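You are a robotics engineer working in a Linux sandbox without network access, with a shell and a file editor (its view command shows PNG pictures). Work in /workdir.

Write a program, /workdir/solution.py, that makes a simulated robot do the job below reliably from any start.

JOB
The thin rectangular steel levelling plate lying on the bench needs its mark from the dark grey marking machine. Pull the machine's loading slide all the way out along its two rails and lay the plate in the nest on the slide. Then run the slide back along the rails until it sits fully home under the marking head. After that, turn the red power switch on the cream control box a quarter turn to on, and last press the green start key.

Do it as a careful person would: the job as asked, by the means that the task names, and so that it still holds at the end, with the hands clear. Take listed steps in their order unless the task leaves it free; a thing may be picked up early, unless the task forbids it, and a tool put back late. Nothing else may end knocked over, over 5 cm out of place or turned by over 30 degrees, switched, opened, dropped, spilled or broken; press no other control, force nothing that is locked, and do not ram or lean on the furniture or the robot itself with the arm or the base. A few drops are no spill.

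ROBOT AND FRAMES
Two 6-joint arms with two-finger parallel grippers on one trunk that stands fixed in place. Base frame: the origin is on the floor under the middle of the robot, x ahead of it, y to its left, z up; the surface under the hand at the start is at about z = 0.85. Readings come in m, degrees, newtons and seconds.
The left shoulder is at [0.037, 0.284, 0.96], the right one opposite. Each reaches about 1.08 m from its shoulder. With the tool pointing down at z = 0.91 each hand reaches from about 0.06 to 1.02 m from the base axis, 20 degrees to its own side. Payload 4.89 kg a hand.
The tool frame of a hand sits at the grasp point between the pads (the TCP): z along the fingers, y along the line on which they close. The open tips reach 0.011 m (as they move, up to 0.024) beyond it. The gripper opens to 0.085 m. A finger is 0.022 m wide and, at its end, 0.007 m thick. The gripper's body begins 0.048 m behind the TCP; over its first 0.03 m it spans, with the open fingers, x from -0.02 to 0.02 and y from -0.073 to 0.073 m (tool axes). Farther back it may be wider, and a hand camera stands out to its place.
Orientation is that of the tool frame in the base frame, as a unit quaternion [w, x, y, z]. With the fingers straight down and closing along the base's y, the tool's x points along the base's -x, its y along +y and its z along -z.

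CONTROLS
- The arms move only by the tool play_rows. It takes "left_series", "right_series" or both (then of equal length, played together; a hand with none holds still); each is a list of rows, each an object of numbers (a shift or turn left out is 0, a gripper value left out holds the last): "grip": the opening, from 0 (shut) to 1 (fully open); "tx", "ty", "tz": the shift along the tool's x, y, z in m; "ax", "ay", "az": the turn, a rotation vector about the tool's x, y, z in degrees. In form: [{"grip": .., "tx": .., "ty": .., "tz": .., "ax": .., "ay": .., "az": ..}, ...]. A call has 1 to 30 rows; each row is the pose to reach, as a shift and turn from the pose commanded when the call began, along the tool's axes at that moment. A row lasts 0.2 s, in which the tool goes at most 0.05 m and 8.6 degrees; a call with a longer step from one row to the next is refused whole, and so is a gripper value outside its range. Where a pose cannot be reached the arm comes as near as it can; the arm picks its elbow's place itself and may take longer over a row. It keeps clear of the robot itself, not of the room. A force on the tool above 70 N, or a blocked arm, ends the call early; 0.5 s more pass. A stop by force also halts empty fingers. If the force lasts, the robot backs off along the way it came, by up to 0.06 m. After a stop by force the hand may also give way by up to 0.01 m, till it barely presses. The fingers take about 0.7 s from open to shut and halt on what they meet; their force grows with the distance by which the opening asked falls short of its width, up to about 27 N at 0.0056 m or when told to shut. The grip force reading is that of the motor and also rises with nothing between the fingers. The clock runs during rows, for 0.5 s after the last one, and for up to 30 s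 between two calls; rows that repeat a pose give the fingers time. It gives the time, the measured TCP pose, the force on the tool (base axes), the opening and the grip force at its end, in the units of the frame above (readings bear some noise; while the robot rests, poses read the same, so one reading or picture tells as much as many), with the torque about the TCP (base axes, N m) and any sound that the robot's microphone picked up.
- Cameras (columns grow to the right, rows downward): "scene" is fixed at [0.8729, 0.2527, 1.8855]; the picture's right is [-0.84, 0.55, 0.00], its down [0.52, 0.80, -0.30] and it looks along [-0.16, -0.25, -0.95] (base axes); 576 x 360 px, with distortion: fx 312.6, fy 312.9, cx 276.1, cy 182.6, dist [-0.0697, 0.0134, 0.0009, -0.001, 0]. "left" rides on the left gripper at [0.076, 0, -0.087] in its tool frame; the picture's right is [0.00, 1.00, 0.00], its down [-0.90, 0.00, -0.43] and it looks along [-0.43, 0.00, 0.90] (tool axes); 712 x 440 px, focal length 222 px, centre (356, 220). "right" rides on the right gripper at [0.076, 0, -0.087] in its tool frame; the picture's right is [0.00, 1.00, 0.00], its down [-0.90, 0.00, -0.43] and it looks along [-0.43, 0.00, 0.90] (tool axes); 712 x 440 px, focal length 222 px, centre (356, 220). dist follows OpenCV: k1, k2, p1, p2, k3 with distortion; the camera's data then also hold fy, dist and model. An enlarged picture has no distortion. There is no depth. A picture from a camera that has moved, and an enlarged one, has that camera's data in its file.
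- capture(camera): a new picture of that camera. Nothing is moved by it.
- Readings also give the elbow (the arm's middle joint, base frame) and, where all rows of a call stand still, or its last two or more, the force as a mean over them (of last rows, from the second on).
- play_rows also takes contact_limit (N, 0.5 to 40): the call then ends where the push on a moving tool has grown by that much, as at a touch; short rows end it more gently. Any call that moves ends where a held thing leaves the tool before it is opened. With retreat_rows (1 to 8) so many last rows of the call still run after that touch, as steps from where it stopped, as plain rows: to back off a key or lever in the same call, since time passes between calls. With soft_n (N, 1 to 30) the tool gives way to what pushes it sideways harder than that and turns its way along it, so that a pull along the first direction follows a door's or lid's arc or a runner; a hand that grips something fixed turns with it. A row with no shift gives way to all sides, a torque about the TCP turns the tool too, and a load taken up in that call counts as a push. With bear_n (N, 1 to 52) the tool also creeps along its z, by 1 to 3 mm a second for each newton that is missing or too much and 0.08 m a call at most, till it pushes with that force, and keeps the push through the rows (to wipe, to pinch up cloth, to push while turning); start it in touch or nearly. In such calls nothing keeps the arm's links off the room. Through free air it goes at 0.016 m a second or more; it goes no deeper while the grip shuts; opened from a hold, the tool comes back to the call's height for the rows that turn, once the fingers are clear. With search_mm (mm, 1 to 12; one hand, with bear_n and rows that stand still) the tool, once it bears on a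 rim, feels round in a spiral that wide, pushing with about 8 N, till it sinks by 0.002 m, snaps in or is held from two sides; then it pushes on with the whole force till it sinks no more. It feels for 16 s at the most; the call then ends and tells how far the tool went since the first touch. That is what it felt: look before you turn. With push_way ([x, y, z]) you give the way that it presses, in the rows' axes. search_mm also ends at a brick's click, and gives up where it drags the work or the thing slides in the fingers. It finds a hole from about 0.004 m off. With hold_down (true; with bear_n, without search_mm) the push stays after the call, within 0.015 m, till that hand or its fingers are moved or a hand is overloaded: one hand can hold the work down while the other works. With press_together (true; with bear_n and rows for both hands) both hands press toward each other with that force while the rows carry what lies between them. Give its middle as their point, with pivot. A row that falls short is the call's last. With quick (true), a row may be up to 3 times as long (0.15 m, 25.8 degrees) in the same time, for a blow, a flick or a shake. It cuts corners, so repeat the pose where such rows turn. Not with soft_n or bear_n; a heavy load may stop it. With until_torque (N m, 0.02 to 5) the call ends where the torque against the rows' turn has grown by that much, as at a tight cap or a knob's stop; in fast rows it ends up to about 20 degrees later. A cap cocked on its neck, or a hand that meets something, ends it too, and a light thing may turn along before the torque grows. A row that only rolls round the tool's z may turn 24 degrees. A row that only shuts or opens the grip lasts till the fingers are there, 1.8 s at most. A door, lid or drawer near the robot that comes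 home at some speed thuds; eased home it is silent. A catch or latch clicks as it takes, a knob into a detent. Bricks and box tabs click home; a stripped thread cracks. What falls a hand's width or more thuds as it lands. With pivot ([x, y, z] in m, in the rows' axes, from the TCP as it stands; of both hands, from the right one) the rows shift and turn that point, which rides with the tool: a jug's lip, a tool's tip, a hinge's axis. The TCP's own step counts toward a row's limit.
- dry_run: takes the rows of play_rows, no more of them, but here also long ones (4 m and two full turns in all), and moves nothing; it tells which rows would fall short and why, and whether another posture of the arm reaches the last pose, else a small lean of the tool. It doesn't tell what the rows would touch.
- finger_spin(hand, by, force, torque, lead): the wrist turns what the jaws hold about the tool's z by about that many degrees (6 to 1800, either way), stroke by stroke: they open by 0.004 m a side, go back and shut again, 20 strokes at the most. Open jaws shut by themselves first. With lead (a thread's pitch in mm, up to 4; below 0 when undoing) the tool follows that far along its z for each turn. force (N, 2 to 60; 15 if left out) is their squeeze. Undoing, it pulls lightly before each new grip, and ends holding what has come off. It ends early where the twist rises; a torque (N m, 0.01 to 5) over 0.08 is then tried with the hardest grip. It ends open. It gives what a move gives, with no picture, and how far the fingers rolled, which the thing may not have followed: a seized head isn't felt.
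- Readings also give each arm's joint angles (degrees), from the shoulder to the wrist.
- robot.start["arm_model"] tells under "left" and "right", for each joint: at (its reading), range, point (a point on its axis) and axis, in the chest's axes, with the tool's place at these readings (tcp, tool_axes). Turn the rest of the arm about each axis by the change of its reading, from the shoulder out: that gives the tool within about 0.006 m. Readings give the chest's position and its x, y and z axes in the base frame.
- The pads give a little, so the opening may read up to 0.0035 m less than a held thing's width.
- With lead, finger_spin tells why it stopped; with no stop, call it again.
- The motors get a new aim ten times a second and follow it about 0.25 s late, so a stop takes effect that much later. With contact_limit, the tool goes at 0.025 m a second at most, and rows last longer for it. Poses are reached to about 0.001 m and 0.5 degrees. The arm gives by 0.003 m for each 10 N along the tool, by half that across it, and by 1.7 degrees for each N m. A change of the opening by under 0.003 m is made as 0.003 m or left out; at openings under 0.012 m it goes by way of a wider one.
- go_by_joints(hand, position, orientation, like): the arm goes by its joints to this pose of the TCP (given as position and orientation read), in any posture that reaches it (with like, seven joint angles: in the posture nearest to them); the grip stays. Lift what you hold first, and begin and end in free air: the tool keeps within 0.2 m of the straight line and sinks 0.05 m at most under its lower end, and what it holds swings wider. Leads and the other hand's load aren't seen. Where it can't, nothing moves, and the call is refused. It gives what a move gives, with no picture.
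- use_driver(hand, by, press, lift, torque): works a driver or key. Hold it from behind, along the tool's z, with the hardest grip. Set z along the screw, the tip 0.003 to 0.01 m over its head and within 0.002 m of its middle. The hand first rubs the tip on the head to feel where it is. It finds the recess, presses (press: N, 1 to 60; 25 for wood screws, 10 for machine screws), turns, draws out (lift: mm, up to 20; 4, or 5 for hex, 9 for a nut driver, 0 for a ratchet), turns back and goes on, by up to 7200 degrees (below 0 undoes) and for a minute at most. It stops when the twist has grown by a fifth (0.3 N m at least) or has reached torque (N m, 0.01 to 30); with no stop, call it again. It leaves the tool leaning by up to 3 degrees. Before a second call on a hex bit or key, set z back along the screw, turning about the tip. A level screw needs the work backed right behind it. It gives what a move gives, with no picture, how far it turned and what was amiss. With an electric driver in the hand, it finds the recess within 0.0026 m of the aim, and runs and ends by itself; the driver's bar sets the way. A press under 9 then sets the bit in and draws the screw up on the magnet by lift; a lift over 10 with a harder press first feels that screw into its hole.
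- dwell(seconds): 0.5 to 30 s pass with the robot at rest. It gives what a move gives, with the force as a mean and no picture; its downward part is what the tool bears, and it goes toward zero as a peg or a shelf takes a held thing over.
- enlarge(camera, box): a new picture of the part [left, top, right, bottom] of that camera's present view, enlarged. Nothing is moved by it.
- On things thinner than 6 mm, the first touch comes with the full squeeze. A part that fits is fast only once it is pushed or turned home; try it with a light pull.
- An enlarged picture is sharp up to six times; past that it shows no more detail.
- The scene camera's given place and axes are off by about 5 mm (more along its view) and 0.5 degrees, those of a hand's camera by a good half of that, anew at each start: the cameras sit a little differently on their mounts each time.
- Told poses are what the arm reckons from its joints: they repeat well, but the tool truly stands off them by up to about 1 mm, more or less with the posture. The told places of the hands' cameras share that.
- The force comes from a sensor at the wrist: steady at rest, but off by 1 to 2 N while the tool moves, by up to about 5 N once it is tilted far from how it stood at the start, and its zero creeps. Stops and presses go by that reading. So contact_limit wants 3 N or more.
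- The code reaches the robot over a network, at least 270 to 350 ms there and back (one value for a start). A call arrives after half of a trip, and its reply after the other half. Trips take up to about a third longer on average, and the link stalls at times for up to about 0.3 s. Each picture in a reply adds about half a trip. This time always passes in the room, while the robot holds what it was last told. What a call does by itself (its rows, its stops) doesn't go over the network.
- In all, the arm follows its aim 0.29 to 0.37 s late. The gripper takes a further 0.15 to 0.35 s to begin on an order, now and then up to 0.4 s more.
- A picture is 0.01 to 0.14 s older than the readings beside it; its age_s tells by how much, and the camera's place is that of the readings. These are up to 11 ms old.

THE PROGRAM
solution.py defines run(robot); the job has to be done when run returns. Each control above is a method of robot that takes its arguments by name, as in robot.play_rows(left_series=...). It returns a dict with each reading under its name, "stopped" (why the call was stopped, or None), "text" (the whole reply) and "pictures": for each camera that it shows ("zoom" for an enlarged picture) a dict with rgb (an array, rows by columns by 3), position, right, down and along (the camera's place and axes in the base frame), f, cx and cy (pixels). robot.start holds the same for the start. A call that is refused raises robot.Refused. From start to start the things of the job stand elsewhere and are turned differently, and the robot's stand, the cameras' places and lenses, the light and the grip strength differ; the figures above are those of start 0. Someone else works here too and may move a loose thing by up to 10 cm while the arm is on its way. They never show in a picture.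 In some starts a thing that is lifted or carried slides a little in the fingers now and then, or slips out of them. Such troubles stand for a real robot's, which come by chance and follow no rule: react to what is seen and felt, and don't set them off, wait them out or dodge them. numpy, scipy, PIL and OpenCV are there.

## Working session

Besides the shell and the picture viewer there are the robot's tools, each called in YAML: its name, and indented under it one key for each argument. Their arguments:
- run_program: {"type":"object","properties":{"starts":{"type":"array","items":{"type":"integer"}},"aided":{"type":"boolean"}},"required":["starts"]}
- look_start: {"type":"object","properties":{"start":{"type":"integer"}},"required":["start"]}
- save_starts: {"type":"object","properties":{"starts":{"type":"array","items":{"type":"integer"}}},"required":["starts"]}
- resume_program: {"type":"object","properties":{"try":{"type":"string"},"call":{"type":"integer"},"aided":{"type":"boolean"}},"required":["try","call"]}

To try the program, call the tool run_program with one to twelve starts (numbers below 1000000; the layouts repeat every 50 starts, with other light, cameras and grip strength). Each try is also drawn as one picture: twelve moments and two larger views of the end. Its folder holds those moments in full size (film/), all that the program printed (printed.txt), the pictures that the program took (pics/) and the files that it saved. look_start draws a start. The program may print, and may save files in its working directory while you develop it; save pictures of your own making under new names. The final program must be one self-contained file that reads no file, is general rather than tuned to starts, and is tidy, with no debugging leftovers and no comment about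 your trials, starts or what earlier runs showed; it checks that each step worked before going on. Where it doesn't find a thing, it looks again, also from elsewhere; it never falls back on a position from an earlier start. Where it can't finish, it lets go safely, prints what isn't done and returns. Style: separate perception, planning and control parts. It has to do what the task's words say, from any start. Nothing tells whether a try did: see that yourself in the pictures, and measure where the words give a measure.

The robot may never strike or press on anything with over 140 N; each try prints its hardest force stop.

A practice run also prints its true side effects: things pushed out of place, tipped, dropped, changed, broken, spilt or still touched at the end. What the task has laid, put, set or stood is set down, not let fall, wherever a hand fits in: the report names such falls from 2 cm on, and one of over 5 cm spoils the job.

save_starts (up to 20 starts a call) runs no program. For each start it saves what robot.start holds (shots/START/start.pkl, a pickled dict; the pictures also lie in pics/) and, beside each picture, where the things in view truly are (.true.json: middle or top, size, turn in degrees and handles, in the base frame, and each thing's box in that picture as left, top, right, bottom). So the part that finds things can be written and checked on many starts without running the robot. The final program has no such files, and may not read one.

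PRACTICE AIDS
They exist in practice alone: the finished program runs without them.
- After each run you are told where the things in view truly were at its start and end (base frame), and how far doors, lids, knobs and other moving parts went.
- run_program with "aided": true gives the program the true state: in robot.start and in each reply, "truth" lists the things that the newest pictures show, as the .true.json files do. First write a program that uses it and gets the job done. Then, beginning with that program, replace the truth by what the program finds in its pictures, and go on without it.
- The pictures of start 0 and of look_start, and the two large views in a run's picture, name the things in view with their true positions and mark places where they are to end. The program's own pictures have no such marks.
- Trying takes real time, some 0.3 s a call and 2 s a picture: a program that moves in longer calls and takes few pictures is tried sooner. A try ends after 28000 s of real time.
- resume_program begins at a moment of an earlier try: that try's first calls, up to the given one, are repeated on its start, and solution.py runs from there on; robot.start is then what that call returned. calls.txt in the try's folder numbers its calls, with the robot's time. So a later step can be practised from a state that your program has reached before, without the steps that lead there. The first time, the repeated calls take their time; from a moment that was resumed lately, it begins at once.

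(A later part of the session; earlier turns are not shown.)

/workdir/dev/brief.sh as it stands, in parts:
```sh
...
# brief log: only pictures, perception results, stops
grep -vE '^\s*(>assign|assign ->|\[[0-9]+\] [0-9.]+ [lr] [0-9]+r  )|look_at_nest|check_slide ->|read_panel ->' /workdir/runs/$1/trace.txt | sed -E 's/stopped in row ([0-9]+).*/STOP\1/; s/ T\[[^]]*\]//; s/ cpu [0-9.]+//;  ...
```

```bash
cd /workdir; cat src/d_control.py
```

```text
# ======================================================================================
# Control
# ======================================================================================

FAST, STEADY, SLOW, CREEP = 0.035, 0.018, 0.006, 0.002  # metres a row
ROW_KEYS = ("tx", "ty", "tz", "ax", "ay", "az")
PUSH_FORCES = (10, 20, 30, 40)


class Hand:
    """One arm with its gripper and its camera."""

    def __init__(self, robot, side):
        self.robot, self.side, self.arm = robot, side, Arm(side)
        self.bias = np.zeros(3)  # between the tool's readings and the camera's
        self.read(robot.start)
        self.camera = View(robot.start["pictures"][side])
        self.mount = np.linalg.inv(self.pose) @ self.camera.told
        self.correction = None
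        self.rest = pointing(self.arm.mirror * (0.42, 0.38, 1.22), 180)

    def read(self, reply):
        w, x, y, z = reply[f"{self.side}_orientation"]
        self.pose = make_pose(reply[f"{self.side}_position"] + self.bias,
                              Rotation.from_quat([x, y, z, w]).as_matrix())
        self.width = reply[f"{self.side}_grip_width"]
        self.stopped = reply["stopped"]
        self.clicked = "click" in "".join(reply["text"].split("heard:")[1:])

    def play(self, rows, **options):
        self.read(self.robot.play_rows(**{f"{self.side}_series": rows}, **options))

    def follow(self, poses, **options):
        """Pass through the poses. Tells whether the last one was played without a stop."""
        for part in np.array_split(poses, (len(poses) + 23) // 24):
            self.play([dict(zip(ROW_KEYS, twist_between(self.pose, pose).tolist())) for pose in part],
                      **options)
            if self.stopped:
                return False
        return True

    def move(self, goal, stride=STEADY, **options):
        return self.follow(straight(self.pose, goal, stride)[1:], **options)

    def reach(self, goal, stride=STEADY):
        """Go straight to a pose in free air."""
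        if not self.move(goal, stride) or distance(self.pose, goal) > 0.006:
            raise Failure(f"the {self.side} arm did not reach its aim: {self.stopped}")

    def settle_on(self, goal):
        """Go to a pose near by as exactly as the joints allow. Tells whether nothing came between."""
        for _ in range(4):
            if not self.move(goal, SLOW):
                return False
            error = twist_between(self.pose, goal)
            if abs(error[1]) < 0.0003 and np.linalg.norm(error[:3]) < 0.001:
                break
        return True

    def touches(self, goal, force):
        """Creep towards a pose. Tells whether something was met on the way."""
        return not self.move(goal, CREEP, contact_limit=force)

    def set_opening(self, width):
        if abs(width - self.width) > 0.001:
            self.play([{"grip": float(np.clip(width / FULL_OPENING, 0, 1))}])

    def holds(self, width, tolerance):
        return abs(self.width - width) < tolerance

    def look(self, points=None):
        """A picture of the hand's camera, enlarged to the points if there are any."""
        correction = np.eye(4) if self.correction is None else self.correction
        if points is None:
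            picture = self.robot.capture(camera=self.side)["pictures"][self.side]
        else:
            box = self.camera.box_around(points, self.pose @ self.mount @ correction)
            picture = self.robot.enlarge(camera=self.side, box=box)["pictures"]["zoom"]
        view = View(picture, correction)
        change = place_of(view.told) - place_of(self.pose @ self.mount)
        self.bias = self.bias + change
        self.pose = shift(*change) @ self.pose
        return view


class Job:
    """The steps of the job. One hand works at a time, and the other one rests."""

    def __init__(self, robot):
        self.robot = robot
        self.hands = [Hand(robot, "left"), Hand(robot, "right")]
        self.room = None
        self.slide_out = False
        self.plate = None  # where the plate was last seen or felt
        self.panel = self.key = None

    # ---- moving about

    @property
    def hand(self):
        return self.hands[0]

    def planner(self, hand=None, room=None):
        hand = hand or self.hand
        return Planner(hand.arm, room or self.room, hand.pose)

    def go(self, goal, opening=FULL_OPENING):
        """Take the working hand through free air to a pose, and open it as asked."""
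        hand = self.hand
        if opening < hand.width:
            hand.set_opening(opening)
        legs = self.planner().route(goal, hand.width, FAST)
        if legs is None:
            raise Failure(f"no free way for the {hand.side} arm")
        for leg in legs:
            if not hand.follow(leg[1:]):
                raise Failure(f"the {hand.side} arm was stopped: {hand.stopped}")
        if effort(hand.pose, goal) > 0.008:
            hand.reach(goal)
        hand.set_opening(opening)

    def assign(self, plan):
        """The stroke that `plan` finds for a hand, which becomes the working one; or None."""
        for hand in self.hands:
            stroke = plan(self.planner(hand))
            if stroke:
                if hand is not self.hand:
                    self.go(self.hand.rest)
                    self.hands.reverse()
                if hand.correction is None:
                    self.calibrate()
                return stroke
        return None

    def begin(self, plan, purpose):
        """Assign a stroke and go to its first pose."""
        stroke = self.assign(plan)
        if stroke is None:
            raise Failure(f"neither arm has room to {purpose}")
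        self.go(stroke.poses[0], stroke.opening)
        return stroke

    def calibrate(self):
        """Measure the mount of the working hand's camera, with the bare bench behind the fingers."""
        hand = self.hand
        for y in (0.12, -0.05, 0.28, -0.2):
            spot = self.room.machine @ shift(0.3, y)
            stroke = self.planner().viewpoint(spot, (90, -90), (0, 20), 0.13)
            if stroke:
                self.go(stroke.poses[0])
                hand.correction = calibrate_mount(hand.look(around(hand.pose, 0.03, 0.06, 0.03)),
                                                  hand.mount)
                if hand.correction is not None:
                    return
        hand.correction = np.eye(4)

    # ---- finding things

    def scene_view(self, points=None, wide=None):
        if points is None:
            return View(self.robot.capture(camera="scene")["pictures"]["scene"])
        reply = self.robot.enlarge(camera="scene", box=wide.box_around(points))
        return View(reply["pictures"]["zoom"])

    def nest_from_afar(self):
        """The rough pose of the nest, by the scene camera or else by one of the hands."""
        wide = self.scene_view()
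        for guess in nest_candidates(wide):
            near = self.scene_view(around(guess, 0.09, 0.09), wide)
            nest = locate_nest(near, guess, (0.01, 0.01), enough=0.5)
            if nest is not None:
                return nest, wide
        for hand in self.hands:
            hand.reach(hand.rest @ turn(Y, -35), FAST)
            wide = hand.look()
            for guess in nest_candidates(wide):
                nest = locate_nest(hand.look(around(guess, 0.09, 0.09)), guess, (0.02, 0.02))
                if nest is not None:
                    return nest, wide
            hand.reach(hand.rest, FAST)
        raise Failure("the marking machine is not to be seen")

    def nest_views(self, margin):
        """Views of the nest from near by, one side after the other."""
        if self.room.travel < SLIDE_TRAVEL / 2:
            sides, leans, standoff = ((0,), (20,), (-20,)), (40, 50), 0.18
        else:
            sides, leans, standoff = ((90, -90), (0,), (45, -45)), (0, 15, 30), 0.08
        nest = self.room.nest
        for azimuths in sides:
            if stroke := self.assign(lambda planner: planner.viewpoint(nest, azimuths, leans, standoff)):
                self.go(stroke.poses[0])
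                yield self.hand.look(around(nest, 0.04 + margin, 0.07 + margin))
                yield self.hand.look()

    def find_nest(self, margin):
        """The nest near where it should be, or else anywhere along the rails; and the view of it."""
        half_size = (margin, margin)
        for view in self.nest_views(margin):
            nest = locate_nest(view, self.room.nest, half_size)
            if nest is not None:
                return nest, view
            half_size = (SLIDE_TRAVEL, margin)
        raise Failure("the nest is not to be seen")

    def refine_nest(self, view):
        """The nest as a view shows it, while the slide stands still and the plate may hide a part."""
        nest = locate_nest(view, self.room.nest, (0.003, 0.003), enough=0.35)
        return self.room.nest if nest is None else levelled(nest, place_of(nest)[2])

    def check_slide(self):
        """Look where the slide stands."""
        nest, view = self.find_nest(0.015)
        travel = transform(np.linalg.inv(self.room.machine), place_of(nest))[0]
        self.room = self.room.with_slide_at(travel)
        return nest, view

    def plate_from_afar(self, view):
        bench = self.room.machine @ shift(0.25, -0.15, PLATE_THICKNESS)
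        return locate_plate(view, bench, (0.2, 0.56), 0.0025, hole=0)

    def places_to_look(self):
        """Where the plate was, then where the scene camera sees it, then all along the bench."""
        if self.plate is not None:
            yield self.plate
            self.go(self.hand.rest)
            self.plate = self.plate_from_afar(self.scene_view())
        if self.plate is not None:
            yield self.plate
        for x, y in product((0.3, 0.2), (-0.15, -0.42, 0.1, 0.3)):
            yield self.room.machine @ shift(x, y)

    def note_posts(self, view, spot):
        """Replace what is known of the electrodes near a spot by what a view shows."""
        middle = transform(np.linalg.inv(self.room.machine), place_of(spot))[:2]
        seen = [post for post in locate_posts(view, self.room.machine)
                if np.linalg.norm(post - middle) < 0.25]
        kept = [post for post in self.room.posts
                if all(np.linalg.norm(post - other) > 0.04 for other in seen)]
        self.room = Room(self.room.machine, self.room.travel, seen + kept)

    def find_plate(self):
        """The pose of the plate's upper face on the bench, or None."""
        for spot in self.places_to_look():
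            spot = shift(*place_of(spot)[:2], BENCH_HEIGHT + PLATE_THICKNESS)
            stroke = self.assign(lambda planner: planner.viewpoint(spot, range(0, 360, 30),
                                                                   (0, 15, 30, 45), 0.18))
            if stroke is None:
                continue
            self.go(stroke.poses[0])
            view = self.hand.look()
            self.note_posts(view, spot)
            plate = locate_plate(view, spot, (0.2, 0.2), 0.0015)
            if plate is not None:
                self.plate = levelled(plate, place_of(spot)[2])
                return self.plate
        return None

    def find_plate_on_slide(self):
        """The pose of the plate on the drawn slide, or None; and the nest in the same picture."""
        for view in islice(self.nest_views(0.015), 4):
            nest = self.refine_nest(view)
            plate = locate_plate_on_slide(view, nest)
            if plate is not None:
                return levelled(plate, place_of(plate)[2]), nest
        return None, self.room.nest

    def read_panel(self):
        """The pose of the panel, the switch's angle, the key's place and whether the power is on."""
        guess = self.room.machine @ PANEL_IN_MACHINE
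        middle = guess @ shift(0, 0.07, 0.005)
        for azimuths, standoff in (((0,), 0.09), ((12, -12), 0.11), ((0,), 0.15)):
            stroke = self.assign(lambda planner: planner.viewpoint(middle, azimuths, (45, 55), standoff))
            if stroke is None:
                continue
            self.go(stroke.poses[0])
            view = self.hand.look(around(guess @ shift(0, 0.06, 0.02), 0, 0.115, 0.065))
            panel = locate_panel(view, guess)
            if panel is None:
                continue
            key = locate_key(view, panel)
            angle = switch_angle(self.hand.look(around(panel, WING_TOP, 0.02, 0.02)), panel)
            if key is not None and angle is not None:
                return panel, angle, key, display_is_lit(view, panel)
        raise Failure("the controls are not to be seen")

    # ---- the slide

    def move_slide(self, travel):
        """Take the slide by its handle to one end of the rails. Tells whether it got there."""
        stroke = self.begin(lambda planner: planner.move_slide(travel), "work the slide")
        hand, (above, first, last, _) = self.hand, stroke.poses
        way = self.room.machine[:3, 0] * np.sign(travel - self.room.travel)
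        hand.reach(first @ shift(z=-0.022))
        arrived = False
        if not hand.touches(first, 10):
            hand.set_opening(0)
            if hand.holds(0.012, 0.005):
                last = shift(*place_of(hand.pose) - place_of(first)) @ last
                arrived = self.run_to_stop(last, way, catch=travel == 0)
                moved_by = (place_of(hand.pose) - place_of(last)) @ self.room.machine[:3, 0]
                self.room = self.room.with_slide_at(travel + moved_by)
            hand.set_opening(HANDLE_OPENING)
        hand.reach(hand.pose @ shift(z=-0.05))
        return arrived

    def run_to_stop(self, end, way, catch):
        """Move the held slide to near its stop, then feel for the stop, pushing harder as needed."""
        hand = self.hand
        if distance(hand.pose, end) > 0.012 and not hand.move(shift(*-0.01 * way) @ end, 0.012):
            return False
        short = np.inf
        for force in PUSH_FORCES:
            hand.touches(shift(*(0.004 + force * 0.0003) * way) @ end, force)
            before, short = short, (place_of(end) - place_of(hand.pose)) @ way
            if hand.clicked if catch else short < 0.005 and before - short < 0.001:
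                break
        return short < 0.005

    def pull_slide_out(self):
        for _ in range(3):
            arrived = self.move_slide(SLIDE_TRAVEL)
            self.check_slide()
            if arrived and self.room.travel > SLIDE_TRAVEL - 0.005:
                self.slide_out = True
                return
        raise Failure("the slide does not come all the way out")

    def push_slide_home(self):
        """Gives the nest under the head and the view of it."""
        self.slide_out = False
        for _ in range(3):
            arrived = self.move_slide(0)
            nest, view = self.check_slide()
            if arrived and self.room.travel < 0.003:
                return nest, view
        raise Failure("the slide does not go home")

    # ---- the plate

    def slide_plate(self, stroke):
        """Press on the plate and take it along. Gives the motion that it should have made."""
        hand, (above, first, last, _) = self.hand, stroke.poses
        self.go(above, stroke.opening)
        hand.reach(raised(first, 0.01))
        if hand.touches(raised(first, -0.006), 4):
            down = (hand.pose[:3, :3].T @ -Z).tolist()
            goal = raised(last, place_of(hand.pose)[2] - place_of(first)[2])
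            hand.move(goal, 0.008, bear_n=5, push_way=down)
        motion = levelled(hand.pose @ np.linalg.inv(first), 0)
        hand.reach(raised(hand.pose, PICK_HOVER))
        return motion

    def pick_plate(self, plate, stroke):
        """Take hold of the plate. Gives its pose in the tool frame, or None."""
        hand = self.hand
        self.go(stroke.poses[0], stroke.opening)
        seen = confirm_plate(hand.look(around(plate, 0.075, 0.05)), plate)
        if seen is None:
            return None
        seen = levelled(seen, place_of(plate)[2])
        grasp = seen @ np.linalg.inv(plate) @ stroke.poses[1]
        if not self.planner().allows(stroke._replace(poses=[hand.pose, raised(grasp, 0.02), grasp]), 0):
            return None

        # The open fingers feel for the ground, and then leave room for their swing as they shut.
        swing = tip_reach(PLATE_WIDTH) - tip_reach(stroke.opening)
        hand.reach(raised(grasp, 0.02))
        hand.reach(raised(grasp, 0.007))
        touched = hand.touches(raised(grasp, -swing - 0.002), 4)
        level = place_of(hand.pose)[2] + swing + 0.0003 - place_of(grasp)[2] if touched else 0
        if level < 0.0025:
            hand.move(raised(grasp, level), CREEP)
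            hand.set_opening(0)
            if hand.holds(PLATE_WIDTH, 0.004):
                return np.linalg.inv(grasp) @ seen
            hand.set_opening(stroke.opening)
        hand.reach(raised(hand.pose, PICK_HOVER))
        return None

    def carry_plate(self, hold):
        """Bring the held plate over the nest. Tells whether it is still held."""
        hand, way = self.hand, self.planner().carry(hold)
        if way is None:
            raise Failure("no free way for the plate")
        path = np.concatenate([straight(*pair, STEADY)[1:] for pair in pairwise(way)])
        if hand.move(way[0]) and hand.follow(path):
            return hand.holds(PLATE_WIDTH, 0.005)
        self.set_down()
        return False

    def set_down(self):
        """If the plate is in the fingers, lower it on to what lies under it and let go."""
        hand = self.hand
        if hand.holds(PLATE_WIDTH, 0.004):
            hand.touches(raised(hand.pose, -0.09), 4)
            hand.set_opening(RELEASE_OPENING)

    def lay_plate(self, hold):
        """Line the held plate up with the nest in one picture, set it down and let go."""
        hand = self.hand
        view = hand.look(around(self.room.nest, 0.05, 0.075, 0.01))
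        plate = locate_held_plate(view, hand.pose @ hold)
        plate = hand.pose @ hold if plate is None else plate
        seat = min(both_ways(seat_in(self.refine_nest(view))), key=lambda face: effort(face, plate))
        hand.settle_on(raised(seat @ np.linalg.inv(plate) @ hand.pose, 0.004))
        self.set_down()

    def make_room(self, plate):
        """Drag the plate clear if it lies where it can't be picked. Tells whether it did lie so."""
        drawn = self.room if self.slide_out else self.room.with_slide_at(SLIDE_TRAVEL)
        pickers = [self.planner(hand, drawn) for hand in self.hands]
        if any(picker.pick(plate) for picker in pickers):
            return False
        for picker in pickers:
            if stroke := self.assign(lambda planner: planner.drag_clear(plate, picker)):
                self.plate = self.slide_plate(stroke) @ plate
                return True
        if not self.slide_out:
            raise Failure("the plate lies where the fingers can't get at it")
        self.push_slide_home()
        return True

    def transfer_plate(self, plate):
        """Take the plate from the bench to the nest. Tells whether it left the hand over the slide."""
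        stroke = self.assign(lambda planner: planner.pick(plate))
        hold = self.pick_plate(plate, stroke) if stroke else None
        if hold is None:
            return False
        if self.carry_plate(hold):
            self.lay_plate(hold)
        self.plate = self.hand.pose @ hold
        self.hand.reach(raised(self.hand.pose, PICK_HOVER))
        return distance(self.plate, self.room.nest) < 0.11 and not is_on_bench(self.plate)

    def seat_plate(self):
        """Look at the plate on the slide and nudge it into its seat. Tells whether it lies there."""
        for nudges_left in (5, 4, 3, 2, 1, 0):
            plate, nest = self.find_plate_on_slide()
            if plate is None:
                return False
            if is_seated(plate, nest, 0 if nudges_left > 2 else 0.0012):
                return True
            stroke = self.assign(lambda planner: planner.shove(plate, nearest_seat(plate, nest)))
            if not stroke or not nudges_left:
                raise Failure("the plate does not settle in the nest")
            self.slide_plate(stroke)
            self.check_slide()

    # ---- the steps

    def survey(self):
        for hand in self.hands:
            hand.reach(raised(hand.pose, max(place_of(hand.rest)[2] - place_of(hand.pose)[2], 0)), FAST)
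            hand.reach(hand.rest, FAST)
        nest, wide = self.nest_from_afar()
        self.room = Room(levelled(nest, BENCH_HEIGHT), 0.0, locate_posts(wide, nest @ shift(z=-NEST_HEIGHT)))
        self.plate = self.plate_from_afar(wide)
        nest, _ = self.find_nest(0.03)
        self.room = Room(levelled(nest, BENCH_HEIGHT), 0.0, self.room.posts)

    def load_plate(self):
        for _ in range(10):
            plate = self.find_plate()
            if plate is None:
                if not self.slide_out:
                    raise Failure("the plate is not to be seen")
                if self.seat_plate():
                    return
                self.push_slide_home()
            elif not self.make_room(plate):
                if not self.slide_out:
                    self.pull_slide_out()
                if self.transfer_plate(plate) and self.seat_plate():
                    return
        raise Failure("the plate does not get into the nest")

    def run_in(self):
        """Run the slide home; if the plate isn't then seen in its seat, have a closer look."""
        nest, view = self.push_slide_home()
        if not nest_is_loaded(view, nest):
            self.pull_slide_out()
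            if not self.seat_plate():
                self.load_plate()
            self.push_slide_home()

    def switch_on(self):
        for turns_left in (3, 2, 1, 0):
            panel, angle, self.key, lit = self.read_panel()
            if lit and angle > SWITCH_ON - 8:
                self.panel = panel
                return
            if not turns_left:
                raise Failure("the switch does not turn to on")
            stroke = self.begin(lambda planner: planner.turn_switch(panel, angle), "turn the switch")
            hand, arc = self.hand, stroke.poses[1:-1]
            outward = panel[:3, 0]
            hand.reach(shift(*0.02 * outward) @ arc[0])
            if not hand.touches(arc[0], 8):
                hand.set_opening(0)
                if hand.holds(0.014, 0.01):
                    hand.follow(np.array(arc[1:]), until_torque=1.0)
                hand.set_opening(SWITCH_OPENING + 0.004)
            hand.reach(shift(*0.04 * outward) @ hand.pose)

    def press_start(self):
        stroke = self.begin(lambda planner: planner.press_key(self.panel, self.key), "press the key")
        hand, (away, before, pressed) = self.hand, stroke.poses
        inward = -self.panel[:3, 0]
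        hand.reach(before)
        for force in PUSH_FORCES:
            hand.touches(shift(*(0.003 + force * 0.0003) * inward) @ pressed, force)
            clicked = hand.clicked
            hand.reach(before)
            if clicked:
                hand.reach(away)
                return
        raise Failure("the start key does not click")

    def let_go(self):
        """After a failure: set down what the hand holds, open it and draw it back."""
        hand = self.hand
        self.set_down()
        hand.set_opening(hand.width + 0.008)
        hand.touches(hand.pose @ shift(z=-0.04), 15)

    def withdraw(self):
        if self.room is not None:
            self.go(self.hand.rest)


def run(robot):
    job = Job(robot)
    steps = [("find the marking machine", job.survey),
             ("pull the slide out and lay the plate in the nest", job.load_plate),
             ("run the slide home", job.run_in),
             ("turn the power switch on", job.switch_on),
             ("press the start key", job.press_start),
             ("draw the hands back", job.withdraw)]
    for number, (_, step) in enumerate(steps):
        try:
            step()
        except (Failure, robot.Refused) as trouble:
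            print(f"Stopped, because {trouble}.")
            print("Not done:", "; ".join(name for name, _ in steps[number:]))
            try:
                job.let_go()
                job.withdraw()
            except (Failure, robot.Refused) as trouble:
                print(f"The hand stays where it is, because {trouble}.")
            return
    print("The plate is loaded, the power is on and the start key has been pressed.")
```

```bash
cd /workdir; cat dev/footer.py; cat dev/ed.py; ls runs/012_start7 runs/012_start7/film
```

```text
# ---------------- dev tracing ----------------
import time as _time, functools as _ft, traceback as _tb
np.set_printoptions(precision=1,suppress=True,linewidth=220)
_S={'job':None,'truth':{},'n':0,'depth':0,'clock':0}
def _rel(P):
    j=_S['job']; M=j.room.machine if j and j.room else np.eye(4)
    Q=np.linalg.inv(M)@P; e=Rotation.from_matrix(Q[:3,:3]).as_euler('ZYX',degrees=True)
    return f"{place_of(Q)*1000}{e}"
def _f(v):
    if isinstance(v,np.ndarray) and v.shape==(4,4): return _rel(v)+f" W{place_of(v)*1000} h{heading_of(v):.1f}"
    if isinstance(v,Stroke): return f"Stroke(op {v.opening} "+' '.join(_rel(p) for p in (v.poses if len(v.poses)<6 else v.poses[:2]))+")"
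    if isinstance(v,View): return 'view'
    if isinstance(v,(tuple,list)): return '('+', '.join(_f(x) for x in v)+')'
    if isinstance(v,np.ndarray): return str(v*1000)
    if isinstance(v,float): return '%.4f'%v
    return str(v)
def _p(*a): print('  '*_S['depth']+' '.join(str(x) for x in a))
def _wrap(fn,name,enter=False):
    @_ft.wraps(fn)
    def w(*a,**k):
        if enter: _p(f">{name} t={_S['clock']}"); _S['depth']+=1
        t=_time.process_time()
        try: r=fn(*a,**k)
        finally:
            if enter: _S['depth']-=1
        if not enter or r is not None: _p(f"{name} -> {_f(r)}"+(f" cpu {_time.process_time()-t:.1f}" if not enter else ''))
        return r
    return w
for _n in ('locate_nest','locate_plate','confirm_plate','locate_plate_on_slide','locate_held_plate','locate_posts','locate_panel','switch_angle','locate_key','display_is_lit','is_seated','nest_is_loaded'):
    globals()[_n]=_wrap(globals()[_n],_n)
_cm=calibrate_mount
def calibrate_mount(v,m):
    r=_cm(v,m); _p('calib',None if r is None else np.round(twist_between(np.eye(4),r)*[1e3,1e3,1e3,1,1,1],2).tolist()); return r
_fo=fit_outline
def fit_outline(view,edges,*a,**k):
    m=_fo(view,edges,*a,**k)
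    if len(edges)==14: _S.setdefault('ns',[]).append(round(float(m.support.mean()),2))
    return m
_ln=locate_nest
def locate_nest(*a,**k):
    _S['ns']=[]; r=_ln(*a,**k); _p('  nest support',_S['ns']); return r
_bp=best_plate
def best_plate(ms,*a):
    ms=list(ms); top=sorted(ms,key=lambda m:-m.support.mean())[:2]
    _p('  support',[np.round(m.support,2).tolist() for m in top]); return _bp(ms,*a)
for _n,_v in list(vars(Job).items()):
    if callable(_v) and _n not in('__init__','planner','go','begin','scene_view','places_to_look','note_posts','nest_views','assign','refine_nest','find_nest','plate_from_afar','nest_from_afar'): setattr(Job,_n,_wrap(_v,_n,True))
class _Spy:
    def __init__(s,robot): s.r=robot; s.start=robot.start; s.Refused=robot.Refused
    def __getattr__(s,name):
        def call(**k):
            r=getattr(s.r,name)(**k); _S['n']+=1
            T={t['name']:t for t in r.get('truth',[])}
            pl=T.get('one hundred by fifty millimetre levelling plate'); sl=T.get('dot-peen marker loading slide')
            tr=(f" TRUE plate {pl['centre']} yaw {pl['yaw']} tilt {pl.get('tilt')}" if pl else '')+(f" slide {sl['now']}" if sl else '')
            if 'clock' in r:
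                _S['clock']=r['clock']; n='right' if 'right_series' in k else 'left'
                q=r[n+'_orientation']; P=make_pose(r[n+'_position'],Rotation.from_quat([q[1],q[2],q[3],q[0]]).as_matrix())
                o={a:b for a,b in k.items() if 'series' not in a and a!='push_way'}
                heard=[l for l in r['text'].split('\n') if 'heard' in l or 'short' in l]
                _p(f"[{_S['n']}] {r['clock']} {n[0]} {len(k.get(n+'_series',[]))}r {o or ''} {_rel(P@turn(X,180))} w{r[n+'_grip_width']} F{r[n+'_contact_force']} T{r[n+'_ft_torque']}",heard or '',(r['stopped'] or '')[:110])
            else: _p(f"[{_S['n']}] {name} {k.get('camera')}{tr}")
            return r
        return call
_init=Job.__init__
def _ji(s,robot): _S['job']=s; s.room=None; _init(s,robot)
Job.__init__=_ji
_run=run
def run(robot):
    import io,contextlib
    buf=io.StringIO()
    try:
        with contextlib.redirect_stdout(buf): _run(_Spy(robot))
    finally:
        t=buf.getvalue(); open('trace.txt','w').write(t)
        print(' '.join(l.strip().split()[0][1:] for l in t.split('\n') if l.strip().startswith('>') and l.strip().split()[0][1:] in ('slide_plate','pull_slide_out','pick_plate','carry_plate','lay_plate','seat_plate','push_slide_home','find_plate','read_panel','calibrate')))
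        print('\n'.join(l for l in t.split('\n') if l.startswith(('Stopped','Not done','The '))))
P='/workdir/src/b_perception.py'; C='/workdir/src/d_control.py'; L='/workdir/src/c_planning.py'; H='/workdir/src/a_head.py'; F='/workdir/dev/footer.py'
def sub(f,a,b):
    s=open(f).read(); assert s.count(a)==1,(f,a,s.count(a)); open(f,'w').write(s.replace(a,b))
def cut(f,a,b,new):
    s=open(f).read(); assert s.count(a)==1,(a,s.count(a)); i=s.index(a); j=s.index(b,i+1); open(f,'w').write(s[:i]+new+s[j:])
runs/012_start7:
calls.txt
film
film.png
pics
printed.txt
solution.py
trace.txt

runs/012_start7/film:
00_0s.png
01_15s.png
02_28s.png
03_46s.png
04_58s.png
05_78s.png
06_94s.png
07_112s.png
08_127s.png
09_151s.png
10_169s.png
11_189s.png
```

View /workdir/runs/012_start7/film.png

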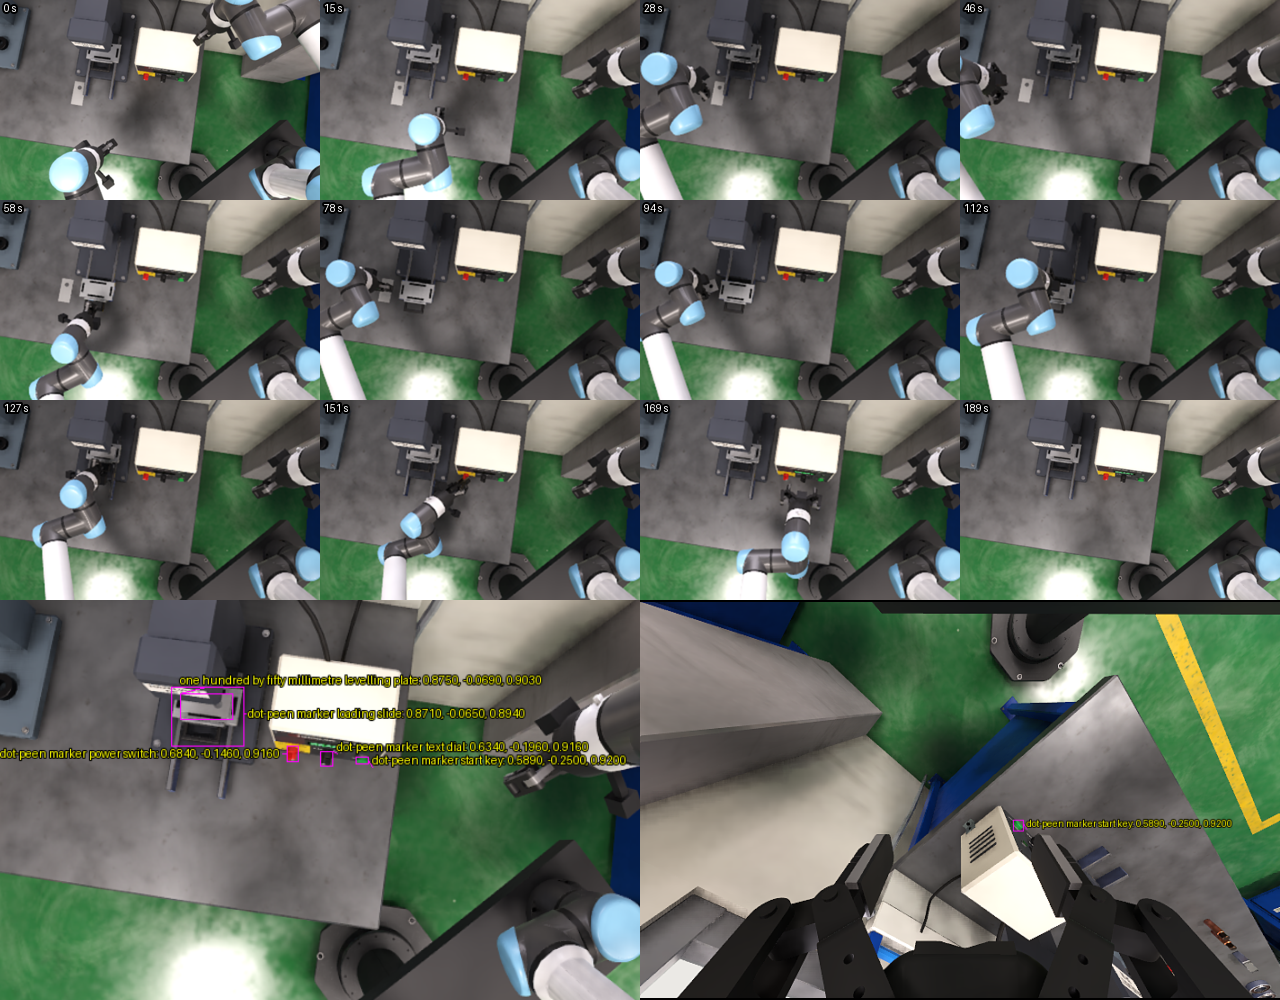

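```bash
cd /workdir; for s in 7 10 4 1; do echo == $s; sed -n '/>switch_on/,$p' runs/012_start$s/trace.txt | sed -E 's/^ +//' | cut -c1-200 | grep -vE 'read_panel ->|locate_panel|enlarge'; done
```

```text
== 7
>switch_on t=136.7
>read_panel t=136.7
[68] 139.9 l 9r  [134.7 260.4 136.1][ 0.4 45.   0.2] w0.0851 F[1.1, -0.8, -3.1] T[-0.15, -0.18, -0.09]  
locate_key -> [ 12.  139.6   5.6] cpu 0.0
switch_angle -> -44.8648 cpu 0.0
display_is_lit -> False cpu 0.0
[71] 142.8 l 1r  [134.8 260.5 136.4][ 0.4 45.   0.2] w0.0244 F[0.5, -0.8, -3.3] T[-0.17, -0.24, -0.05]  
[72] 145.7 l 10r  [150.3 185.7 110.1][34.7 30.1 54.7] w0.0244 F[2.4, -1.9, -2.8] T[-0.22, 0.05, -0.34]  
[73] 147.0 l 2r  [148.8 184.7  72.6][35.1 30.1 54.6] w0.0244 F[2.4, -1.9, -2.5] T[-0.19, 0.07, -0.35]  
[74] 148.3 l 2r  [128.  184.9  72.8][35.2 30.  54.7] w0.0244 F[2.2, -1.1, -2.6] T[-0.27, 0.06, -0.34]  
[75] 151.2 l 10r {'contact_limit': 8} [108.9 184.   72.7][35.2 30.  54.7] w0.0244 F[2.4, -1.6, -2.7] T[-0.24, 0.05, -0.35]  
[76] 152.9 l 1r  [109.4 184.   73.2][35.1 30.1 54.6] w0.0109 F[1.2, -0.1, -3.2] T[-0.1, 0.21, -0.67]  
[77] 158.7 l 24r {'until_torque': 1.0} [108.9 197.1  72.5][-35.   29.3 -55.8] w0.0112 F[-3.3, 2.1, -6.5] T[-0.74, -0.19, 0.34] ['heard: click'] 
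[78] 160.4 l 1r  [107.5 197.5  72.2][-36.8  28.2 -57.7] w0.028 F[-1.8, -0.8, -5.6] T[-0.07, -0.94, 0.06]  
[79] 161.9 l 3r  [148.1 197.4  72.4][-36.8  28.2 -57.7] w0.028 F[-1.4, -1.6, -6.0] T[-0.03, -0.98, 0.14]  
>read_panel t=161.9
[80] 163.2 l 2r  [148.6 197.8 110.5][-36.8  28.2 -57.7] w0.028 F[-1.7, -1.1, -6.0] T[-0.06, -1.0, 0.07]  
[81] 166.3 l 11r  [135.  260.  135.4][ 0.2 45.   0.1] w0.028 F[1.0, -1.0, -3.3] T[-0.16, -0.2, -0.09]  
[82] 168.2 l 1r  [134.7 260.  134.9][ 0.1 45.   0. ] w0.0848 F[1.1, -1.1, -3.3] T[-0.13, -0.2, -0.07]  
locate_key -> [ 12.  139.6   5.5] cpu 0.0
switch_angle -> 44.4735 cpu 0.0
display_is_lit -> True cpu 0.0
>press_start t=168.2
[85] 171.3 l 1r  [134.7 260.  134.9][ 0.1 45.   0. ] w0.0 F[1.2, -1.0, -3.3] T[-0.14, -0.18, -0.09]  
[86] 172.8 l 3r  [147.9 330.8  82.1][ 0.  45.  -0.2] w0.0 F[0.5, -0.7, -3.1] T[-0.19, -0.24, -0.05]  
[87] 174.1 l 2r  [116.3 329.9  81.5][-0.4 44.9 -0. ] w0.0 F[0.3, -0.6, -3.5] T[-0.2, -0.28, -0.06]  
[88] 177.1 l 10r {'contact_limit': 10} [102.  330.5  80.9][ 0.5 44.8  0.7] w0.0 F[-1.3, 1.7, -2.9] T[-0.22, -0.18, -0.1] ['heard: click'] stopped in row 10 (left hand): the force on the tool changed b
[89] 178.2 l 1r  [114.6 330.5  81.9][ 0.1 45.3 -0.1] w0.0 F[1.3, -0.8, -3.3] T[-0.17, -0.18, -0.11]  
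[90] 179.6 l 2r  [148.3 329.6  80.7][-0.5 45.  -0.1] w0.0 F[0.8, -1.3, -2.8] T[-0.08, -0.18, -0.04]  
>withdraw t=179.6
[91] 183.1 l 13r  [323.3  21.2 246.5][22.1 22.5 -2.3] w0.0 F[0.0, -0.2, -1.7] T[-0.01, -0.15, -0.02]  
[92] 186.6 l 13r  [642.7   8.5 371.5][45.4  0.1  0.1] w0.0 F[0.7, 0.1, -0.1] T[0.0, 0.11, 0.0]  
[93] 188.5 l 1r  [642.9   8.5 371.8][45.4  0.  -0. ] w0.0851 F[0.6, 0.6, -0.4] T[-0.09, 0.11, 0.0]  
The plate is loaded, the power is on and the start key has been pressed.
== 10
>switch_on t=126.0
>read_panel t=126.0
[65] 129.3 l 9r  [135.3 259.3 133.2][-0.2 45.1 -0.3] w0.0851 F[-2.3, -0.9, 0.3] T[0.18, -0.21, 0.13]  
locate_key -> [ 12.  140.2   4.8] cpu 0.0
switch_angle -> -44.8456 cpu 0.0
display_is_lit -> False cpu 0.0
[68] 132.3 l 1r  [135.2 259.4 133.4][-0.3 45.  -0.3] w0.0237 F[-1.9, -1.4, 0.3] T[0.24, -0.19, 0.15]  
[69] 135.2 l 10r  [151.  184.8 113.5][35.2 30.  54.9] w0.0237 F[-4.8, -4.1, -1.6] T[0.18, -0.41, 0.54]  
[70] 136.6 l 2r  [149.1 183.8  72.2][35.1 30.2 54.7] w0.0237 F[-4.5, -4.1, -1.3] T[0.22, -0.38, 0.49]  
[71] 137.8 l 2r  [129.2 183.1  71.3][35.2 30.  54.7] w0.0237 F[-4.0, -3.7, -1.5] T[0.15, -0.37, 0.44]  
[72] 140.9 l 11r {'contact_limit': 8} [108.8 183.5  72.7][35.1 30.1 54.1] w0.0237 F[-4.7, -3.8, -2.1] T[0.12, -0.42, 0.52]  
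[73] 142.6 l 1r  [109.  183.1  72.3][35.1 30.1 54. ] w0.0108 F[-2.9, -2.4, -1.9] T[0.24, -0.38, 0.35]  
[74] 149.3 l 24r {'until_torque': 1.0} [109.1 196.   72.1][-35.2  29.8 -55.2] w0.0108 F[-2.0, 2.6, 1.9] T[-0.12, 0.09, -0.08] ['heard: click'] stopped in row 24 (left hand): the torque grew by the amo
[75] 150.8 l 1r  [109.2 195.9  72. ][-35.2  29.8 -55.2] w0.0276 F[-2.4, 1.6, 1.6] T[-0.05, 0.04, -0.18]  
[76] 152.3 l 3r  [148.9 195.5  71.9][-35.2  29.8 -55.2] w0.0276 F[-2.2, 1.5, 1.1] T[-0.07, -0.02, -0.18]  
>read_panel t=152.3
[77] 153.6 l 2r  [150.8 196.3 113.4][-35.1  29.8 -55.2] w0.0276 F[-2.4, 1.6, 1.0] T[-0.08, -0.03, -0.23]  
[78] 156.6 l 10r  [134.  259.7 134.3][-0.4 44.8 -0.1] w0.0276 F[-1.7, -1.0, 0.3] T[0.19, -0.15, 0.1]  
[79] 158.5 l 1r  [133.9 260.  133.4][-0.2 44.7 -0.2] w0.0851 F[-1.9, -1.3, 0.3] T[0.21, -0.18, 0.14]  
locate_key -> [ 12.  140.2   4.8] cpu 0.0
switch_angle -> 44.4727 cpu 0.0
display_is_lit -> True cpu 0.0
>press_start t=158.5
[82] 161.6 l 1r  [133.9 260.  133.4][-0.2 44.7 -0.2] w0.0 F[-2.1, -0.8, 0.4] T[0.17, -0.19, 0.12]  
[83] 163.2 l 3r  [147.8 329.7  80.8][-0.3 45.3 -0.5] w0.0 F[-1.9, -1.2, 0.5] T[0.22, -0.16, 0.14]  
[84] 164.5 l 2r  [116.  329.5  80.1][ 0.3 44.9  0.5] w0.0 F[-2.0, -1.2, 0.5] T[0.21, -0.16, 0.15]  
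[85] 167.5 l 10r {'contact_limit': 10} [102.2 329.8  80.5][ 0.3 44.6  0.5] w0.0 F[-3.7, 1.5, -0.1] T[0.18, -0.18, 0.11] ['heard: click'] stopped in row 10 (left hand): the force on the tool changed by
[86] 168.5 l 1r  [115.2 330.1  80.8][-0.6 45.5 -0.6] w0.0 F[-2.2, -1.1, 0.2] T[0.17, -0.24, 0.16]  
[87] 169.8 l 2r  [147.7 329.5  80.1][ 0.2 45.1  0.2] w0.0 F[-2.1, -1.4, -0.1] T[0.2, -0.26, 0.17]  
>withdraw t=169.8
[88] 173.5 l 14r  [351.1   9.  257.8][22.4 22.3 -2.7] w0.0 F[0.0, 0.6, 0.5] T[-0.05, 0.03, -0.06]  
[89] 177.2 l 14r  [690.7   1.5 369.8][44.9  0.1 -0.1] w0.0 F[0.6, 0.3, -0.6] T[-0.05, 0.07, -0.02]  
[90] 179.3 l 1r  [691.1   1.7 370.2][44.9 -0.  -0.1] w0.0849 F[0.5, 0.2, -0.2] T[-0.05, 0.05, -0.01]  
The plate is loaded, the power is on and the start key has been pressed.
== 4
>switch_on t=113.5
>read_panel t=113.5
[58] 116.8 l 9r  [132.9 259.4 133.8][ 0.  45.1  0. ] w0.0846 F[0.6, 0.6, 0.2] T[-0.01, 0.06, -0.05]  
locate_key -> [ 12.  139.7   5.1] cpu 0.0
switch_angle -> -44.0334 cpu 0.0
display_is_lit -> False cpu 0.0
[61] 119.8 l 1r  [132.9 259.2 133.8][ 0.  45.   0.1] w0.0246 F[-0.1, 0.4, 0.1] T[0.0, -0.02, 0.02]  
[62] 122.8 l 10r  [151.6 184.7 106.2][34.7 30.5 53.5] w0.0246 F[-0.3, -0.6, -0.5] T[0.01, -0.07, 0.12]  
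[63] 124.2 l 2r  [148.7 183.8  71.9][34.9 30.7 53.8] w0.0246 F[-0.2, 0.2, -0.2] T[0.01, -0.03, 0.12]  
[64] 125.9 l 2r  [128.5 182.4  72.4][34.3 30.7 53.8] w0.0246 F[-0.8, -0.1, -0.7] T[-0.01, -0.12, 0.2]  
[65] 129.1 l 11r {'contact_limit': 8} [108.7 183.7  71.8][34.8 30.7 54. ] w0.0246 F[-0.4, 0.1, -0.7] T[-0.07, -0.06, 0.14]  
[66] 130.8 l 1r  [108.7 183.7  71.8][34.9 30.5 53.9] w0.0109 F[-0.1, 0.6, -0.5] T[0.08, 0.12, -0.09]  
[67] 136.9 l 24r {'until_torque': 1.0} [108.8 196.4  72. ][-35.2  29.5 -55.3] w0.0113 F[-1.3, 1.7, -1.7] T[-0.34, 0.21, -0.18] ['heard: click'] stopped in row 24 (left hand): the torque grew by the am
[68] 138.4 l 1r  [108.9 196.5  72. ][-35.3  29.2 -55.6] w0.0277 F[-0.3, 2.2, 0.2] T[-0.11, 0.02, -0.26]  
[69] 140.0 l 3r  [148.7 196.   71.9][-35.4  29.2 -55.7] w0.0277 F[0.2, 1.8, 0.5] T[-0.08, 0.09, -0.22]  
>read_panel t=140.0
[70] 141.4 l 2r  [150.1 197.  106.1][-35.3  29.1 -55.5] w0.0277 F[-0.4, 1.7, 0.4] T[-0.05, 0.02, -0.2]  
[71] 144.4 l 10r  [133.7 259.4 134. ][-0.3 44.9 -0.3] w0.0277 F[-0.3, 0.5, -0.1] T[-0.02, -0.03, 0.04]  
[72] 146.3 l 1r  [133.7 259.3 134.1][-0.3 44.9 -0.3] w0.0846 F[-0.3, 0.2, 0.3] T[0.03, -0.02, 0.05]  
locate_key -> [ 12.  139.8   5.1] cpu 0.0
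switch_angle -> 44.9522 cpu 0.0
display_is_lit -> True cpu 0.0
>press_start t=146.3
[75] 149.5 l 1r  [133.7 259.3 134.1][-0.3 44.9 -0.3] w0.0 F[-0.2, 0.6, 0.0] T[-0.02, -0.02, 0.02]  
[76] 151.1 l 3r  [148.4 329.   79.8][ 0.  45.4  0.2] w0.0 F[-0.2, 0.4, 0.3] T[0.0, 0.0, 0.02]  
[77] 152.5 l 2r  [115.6 330.   79.6][ 0.1 44.8  0.4] w0.0 F[-0.5, 0.2, 0.1] T[0.02, -0.08, 0.06]  
[78] 155.6 l 10r {'contact_limit': 10} [101.6 330.4  80.3][-0.4 44.3 -0.4] w0.0 F[-3.1, 3.2, 0.5] T[0.08, -0.03, 0.1] ['heard: click'] stopped in row 10 (left hand): the force on the tool changed by a
[79] 156.7 l 1r  [114.9 328.9  79.9][-0.3 45.5 -0.1] w0.0 F[-0.7, -0.1, 0.5] T[0.05, -0.04, 0.08]  
[80] 158.1 l 2r  [148.  329.3  79.6][-0.1 45.2  0.2] w0.0 F[-0.3, 0.4, 0.1] T[-0.01, -0.05, 0.05]  
>withdraw t=158.1
[81] 163.9 l 24r  [591.3   5.6 370.3][45.3  0.1 -0.1] w0.0 F[0.3, 0.0, 0.9] T[0.0, 0.06, 0.0]  
[82] 166.1 l 1r  [590.8   5.9 370.1][45.3  0.  -0.2] w0.085 F[0.3, 0.0, 0.2] T[0.0, 0.05, 0.0]  
The plate is loaded, the power is on and the start key has been pressed.
== 1
>switch_on t=138.6
>read_panel t=138.6
[67] 142.0 l 9r  [133.6 261.2 135.3][-0.1 45.1  0.1] w0.0851 F[-0.8, 0.5, 0.4] T[-0.04, -0.17, 0.01]  
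locate_key -> [ 12.  140.3   4.4] cpu 0.0
switch_angle -> -43.3345 cpu 0.0
display_is_lit -> False cpu 0.0
[70] 144.9 l 1r  [133.6 261.3 135.7][ 0.1 45.1  0.2] w0.0237 F[-0.5, 0.7, 1.1] T[0.0, -0.1, -0.01]  
[71] 147.7 l 9r  [150.5 185.3 113.6][34.2 31.1 53. ] w0.0237 F[0.1, 0.2, 0.0] T[0.0, -0.07, -0.02]  
[72] 149.1 l 2r  [149.  184.3  72.8][34.4 31.  53.5] w0.0237 F[0.0, 0.8, 0.3] T[0.0, -0.07, -0.01]  
[73] 150.5 l 2r  [127.5 185.1  72.7][34.4 30.8 52.7] w0.0237 F[-0.2, 0.8, 0.6] T[0.02, -0.08, 0.01]  
[74] 153.5 l 10r {'contact_limit': 8} [107.8 184.1  72.4][34.7 31.1 53.1] w0.0237 F[0.1, 1.0, 0.0] T[-0.04, -0.08, -0.04]  
[75] 155.2 l 1r  [107.8 184.9  73.1][34.3 30.8 53.5] w0.0109 F[-2.0, -1.3, 0.1] T[-0.21, -0.11, 0.03]  
[76] 160.8 l 23r {'until_torque': 1.0} [108.  198.2  72.6][-36.   28.9 -56.9] w0.0115 F[-5.0, -2.9, 3.3] T[-0.62, 0.47, 0.01] ['heard: click'] 
[77] 162.4 l 1r  [108.2 196.7  72. ][-36.5  28.1 -57.9] w0.0285 F[-2.6, 0.2, 2.1] T[-0.11, -0.06, 0.03]  
[78] 164.0 l 3r  [148.2 196.7  71.9][-36.6  28.2 -57.9] w0.0285 F[-2.6, 0.4, 1.7] T[-0.11, -0.11, 0.0]  
>read_panel t=164.0
[79] 165.4 l 2r  [148.8 196.7 113.2][-36.4  28.2 -57.8] w0.0285 F[-2.6, 0.4, 1.8] T[-0.12, -0.11, 0.01]  
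[80] 168.7 l 11r  [133.8 260.1 135.5][ 0.2 45.1 -0.2] w0.0285 F[-0.9, -0.1, 0.7] T[0.03, -0.18, 0.05]  
[81] 170.5 l 1r  [133.8 260.  135.4][ 0.1 45.1 -0.1] w0.0848 F[-0.4, 0.2, 0.3] T[-0.02, -0.16, 0.0]  
locate_key -> [ 12.  140.4   4.3] cpu 0.0
switch_angle -> 44.3763 cpu 0.0
display_is_lit -> True cpu 0.0
>press_start t=170.5
[84] 173.7 l 1r  [133.8 260.  135.4][ 0.1 45.1 -0.1] w0.0 F[-0.4, 0.1, 0.5] T[0.0, -0.15, 0.01]  
[85] 175.4 l 3r  [147.7 331.9  80.1][-0.4 44.7 -0.3] w0.0 F[-0.5, 0.0, 0.0] T[-0.04, -0.21, 0.04]  
[86] 176.8 l 2r  [115.8 330.7  80. ][-0.  45.1  0.5] w0.0 F[-1.2, 0.4, 0.9] T[-0.01, -0.21, 0.04]  
[87] 179.9 l 10r {'contact_limit': 10} [101.4 331.4  80.3][ 0.1 44.8  0. ] w0.0 F[-3.1, 3.1, 1.0] T[-0.02, -0.17, 0.02] ['heard: click'] stopped in row 10 (left hand): the force on the tool changed by
[88] 181.1 l 1r  [115.  331.6  80.2][ 0.  45.3  0. ] w0.0 F[-0.8, 0.6, 0.1] T[-0.07, -0.22, 0.0]  
[89] 182.5 l 2r  [147.8 331.3  79.3][ 0.  45.3  0. ] w0.0 F[-0.4, -0.2, 0.5] T[0.02, -0.16, 0.03]  
>withdraw t=182.5
[90] 186.3 l 14r  [349.2   9.9 259.3][22.1 22.3 -2.6] w0.0 F[-1.2, 0.3, 0.6] T[-0.05, -0.23, 0.0]  
[91] 190.1 l 14r  [689.2   5.  372.4][44.7  0.1 -0.3] w0.0 F[-0.7, 0.8, -0.3] T[-0.1, -0.11, 0.0]  
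[92] 192.3 l 1r  [688.9   5.  372.4][44.7 -0.  -0.3] w0.0848 F[-0.6, 0.6, -0.8] T[-0.07, -0.11, 0.0]  
The plate is loaded, the power is on and the start key has been pressed.
```

```bash
cd /workdir; cat runs/012_start7/printed.txt | tail -30; tail -15 runs/012_start7/calls.txt; ls dev; python3 -c "
from PIL import Image
im=Image.open('runs/012_start7/film/11_189s.png'); print(im.size)
"
```

```text
calibrate find_plate slide_plate find_plate pull_slide_out pick_plate carry_plate lay_plate seat_plate push_slide_home read_panel read_panel
The plate is loaded, the power is on and the start key has been pressed.
79 161.9 s play_rows
80 163.2 s play_rows
81 166.3 s play_rows
82 168.2 s play_rows
83 168.5 s enlarge
84 169.0 s enlarge
85 171.3 s play_rows
86 172.8 s play_rows
87 174.1 s play_rows
88 177.1 s play_rows
89 178.2 s play_rows
90 179.6 s play_rows
91 183.1 s play_rows
92 186.6 s play_rows
93 188.5 s play_rows
__pycache__
base.py
brief.sh
build.sh
cal17.npy
ed.py
fit1.py
footer.py
layout.py
lib0.py
m1.png
m2.png
mont.py
p1.py
p10.py
p11.py
p12.py
p13.py
p2.py
p3.py
p4.py
p5.py
p6.py
p7.py
p8.py
p9.py
rect.py
t1.py
t2.py
t3.py
truth.py
z.png
(640, 400)
```

```bash
cd /workdir; cat > solution.py <<'E'
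import numpy as np
from PIL import Image
def run(robot):
    for i in range(8):
        r=robot.enlarge(camera='left',box=[150,60,560,320]) if i in (0,7) else robot.capture(camera='scene')
        print(i,[ (t['name'],t.get('now')) for t in r.get('truth',[]) if 'now' in t])
        d=robot.dwell(seconds=2); print(d['clock'],[l for l in d['text'].split('\n') if 'heard' in l])
E
```

```text
(no output)
```

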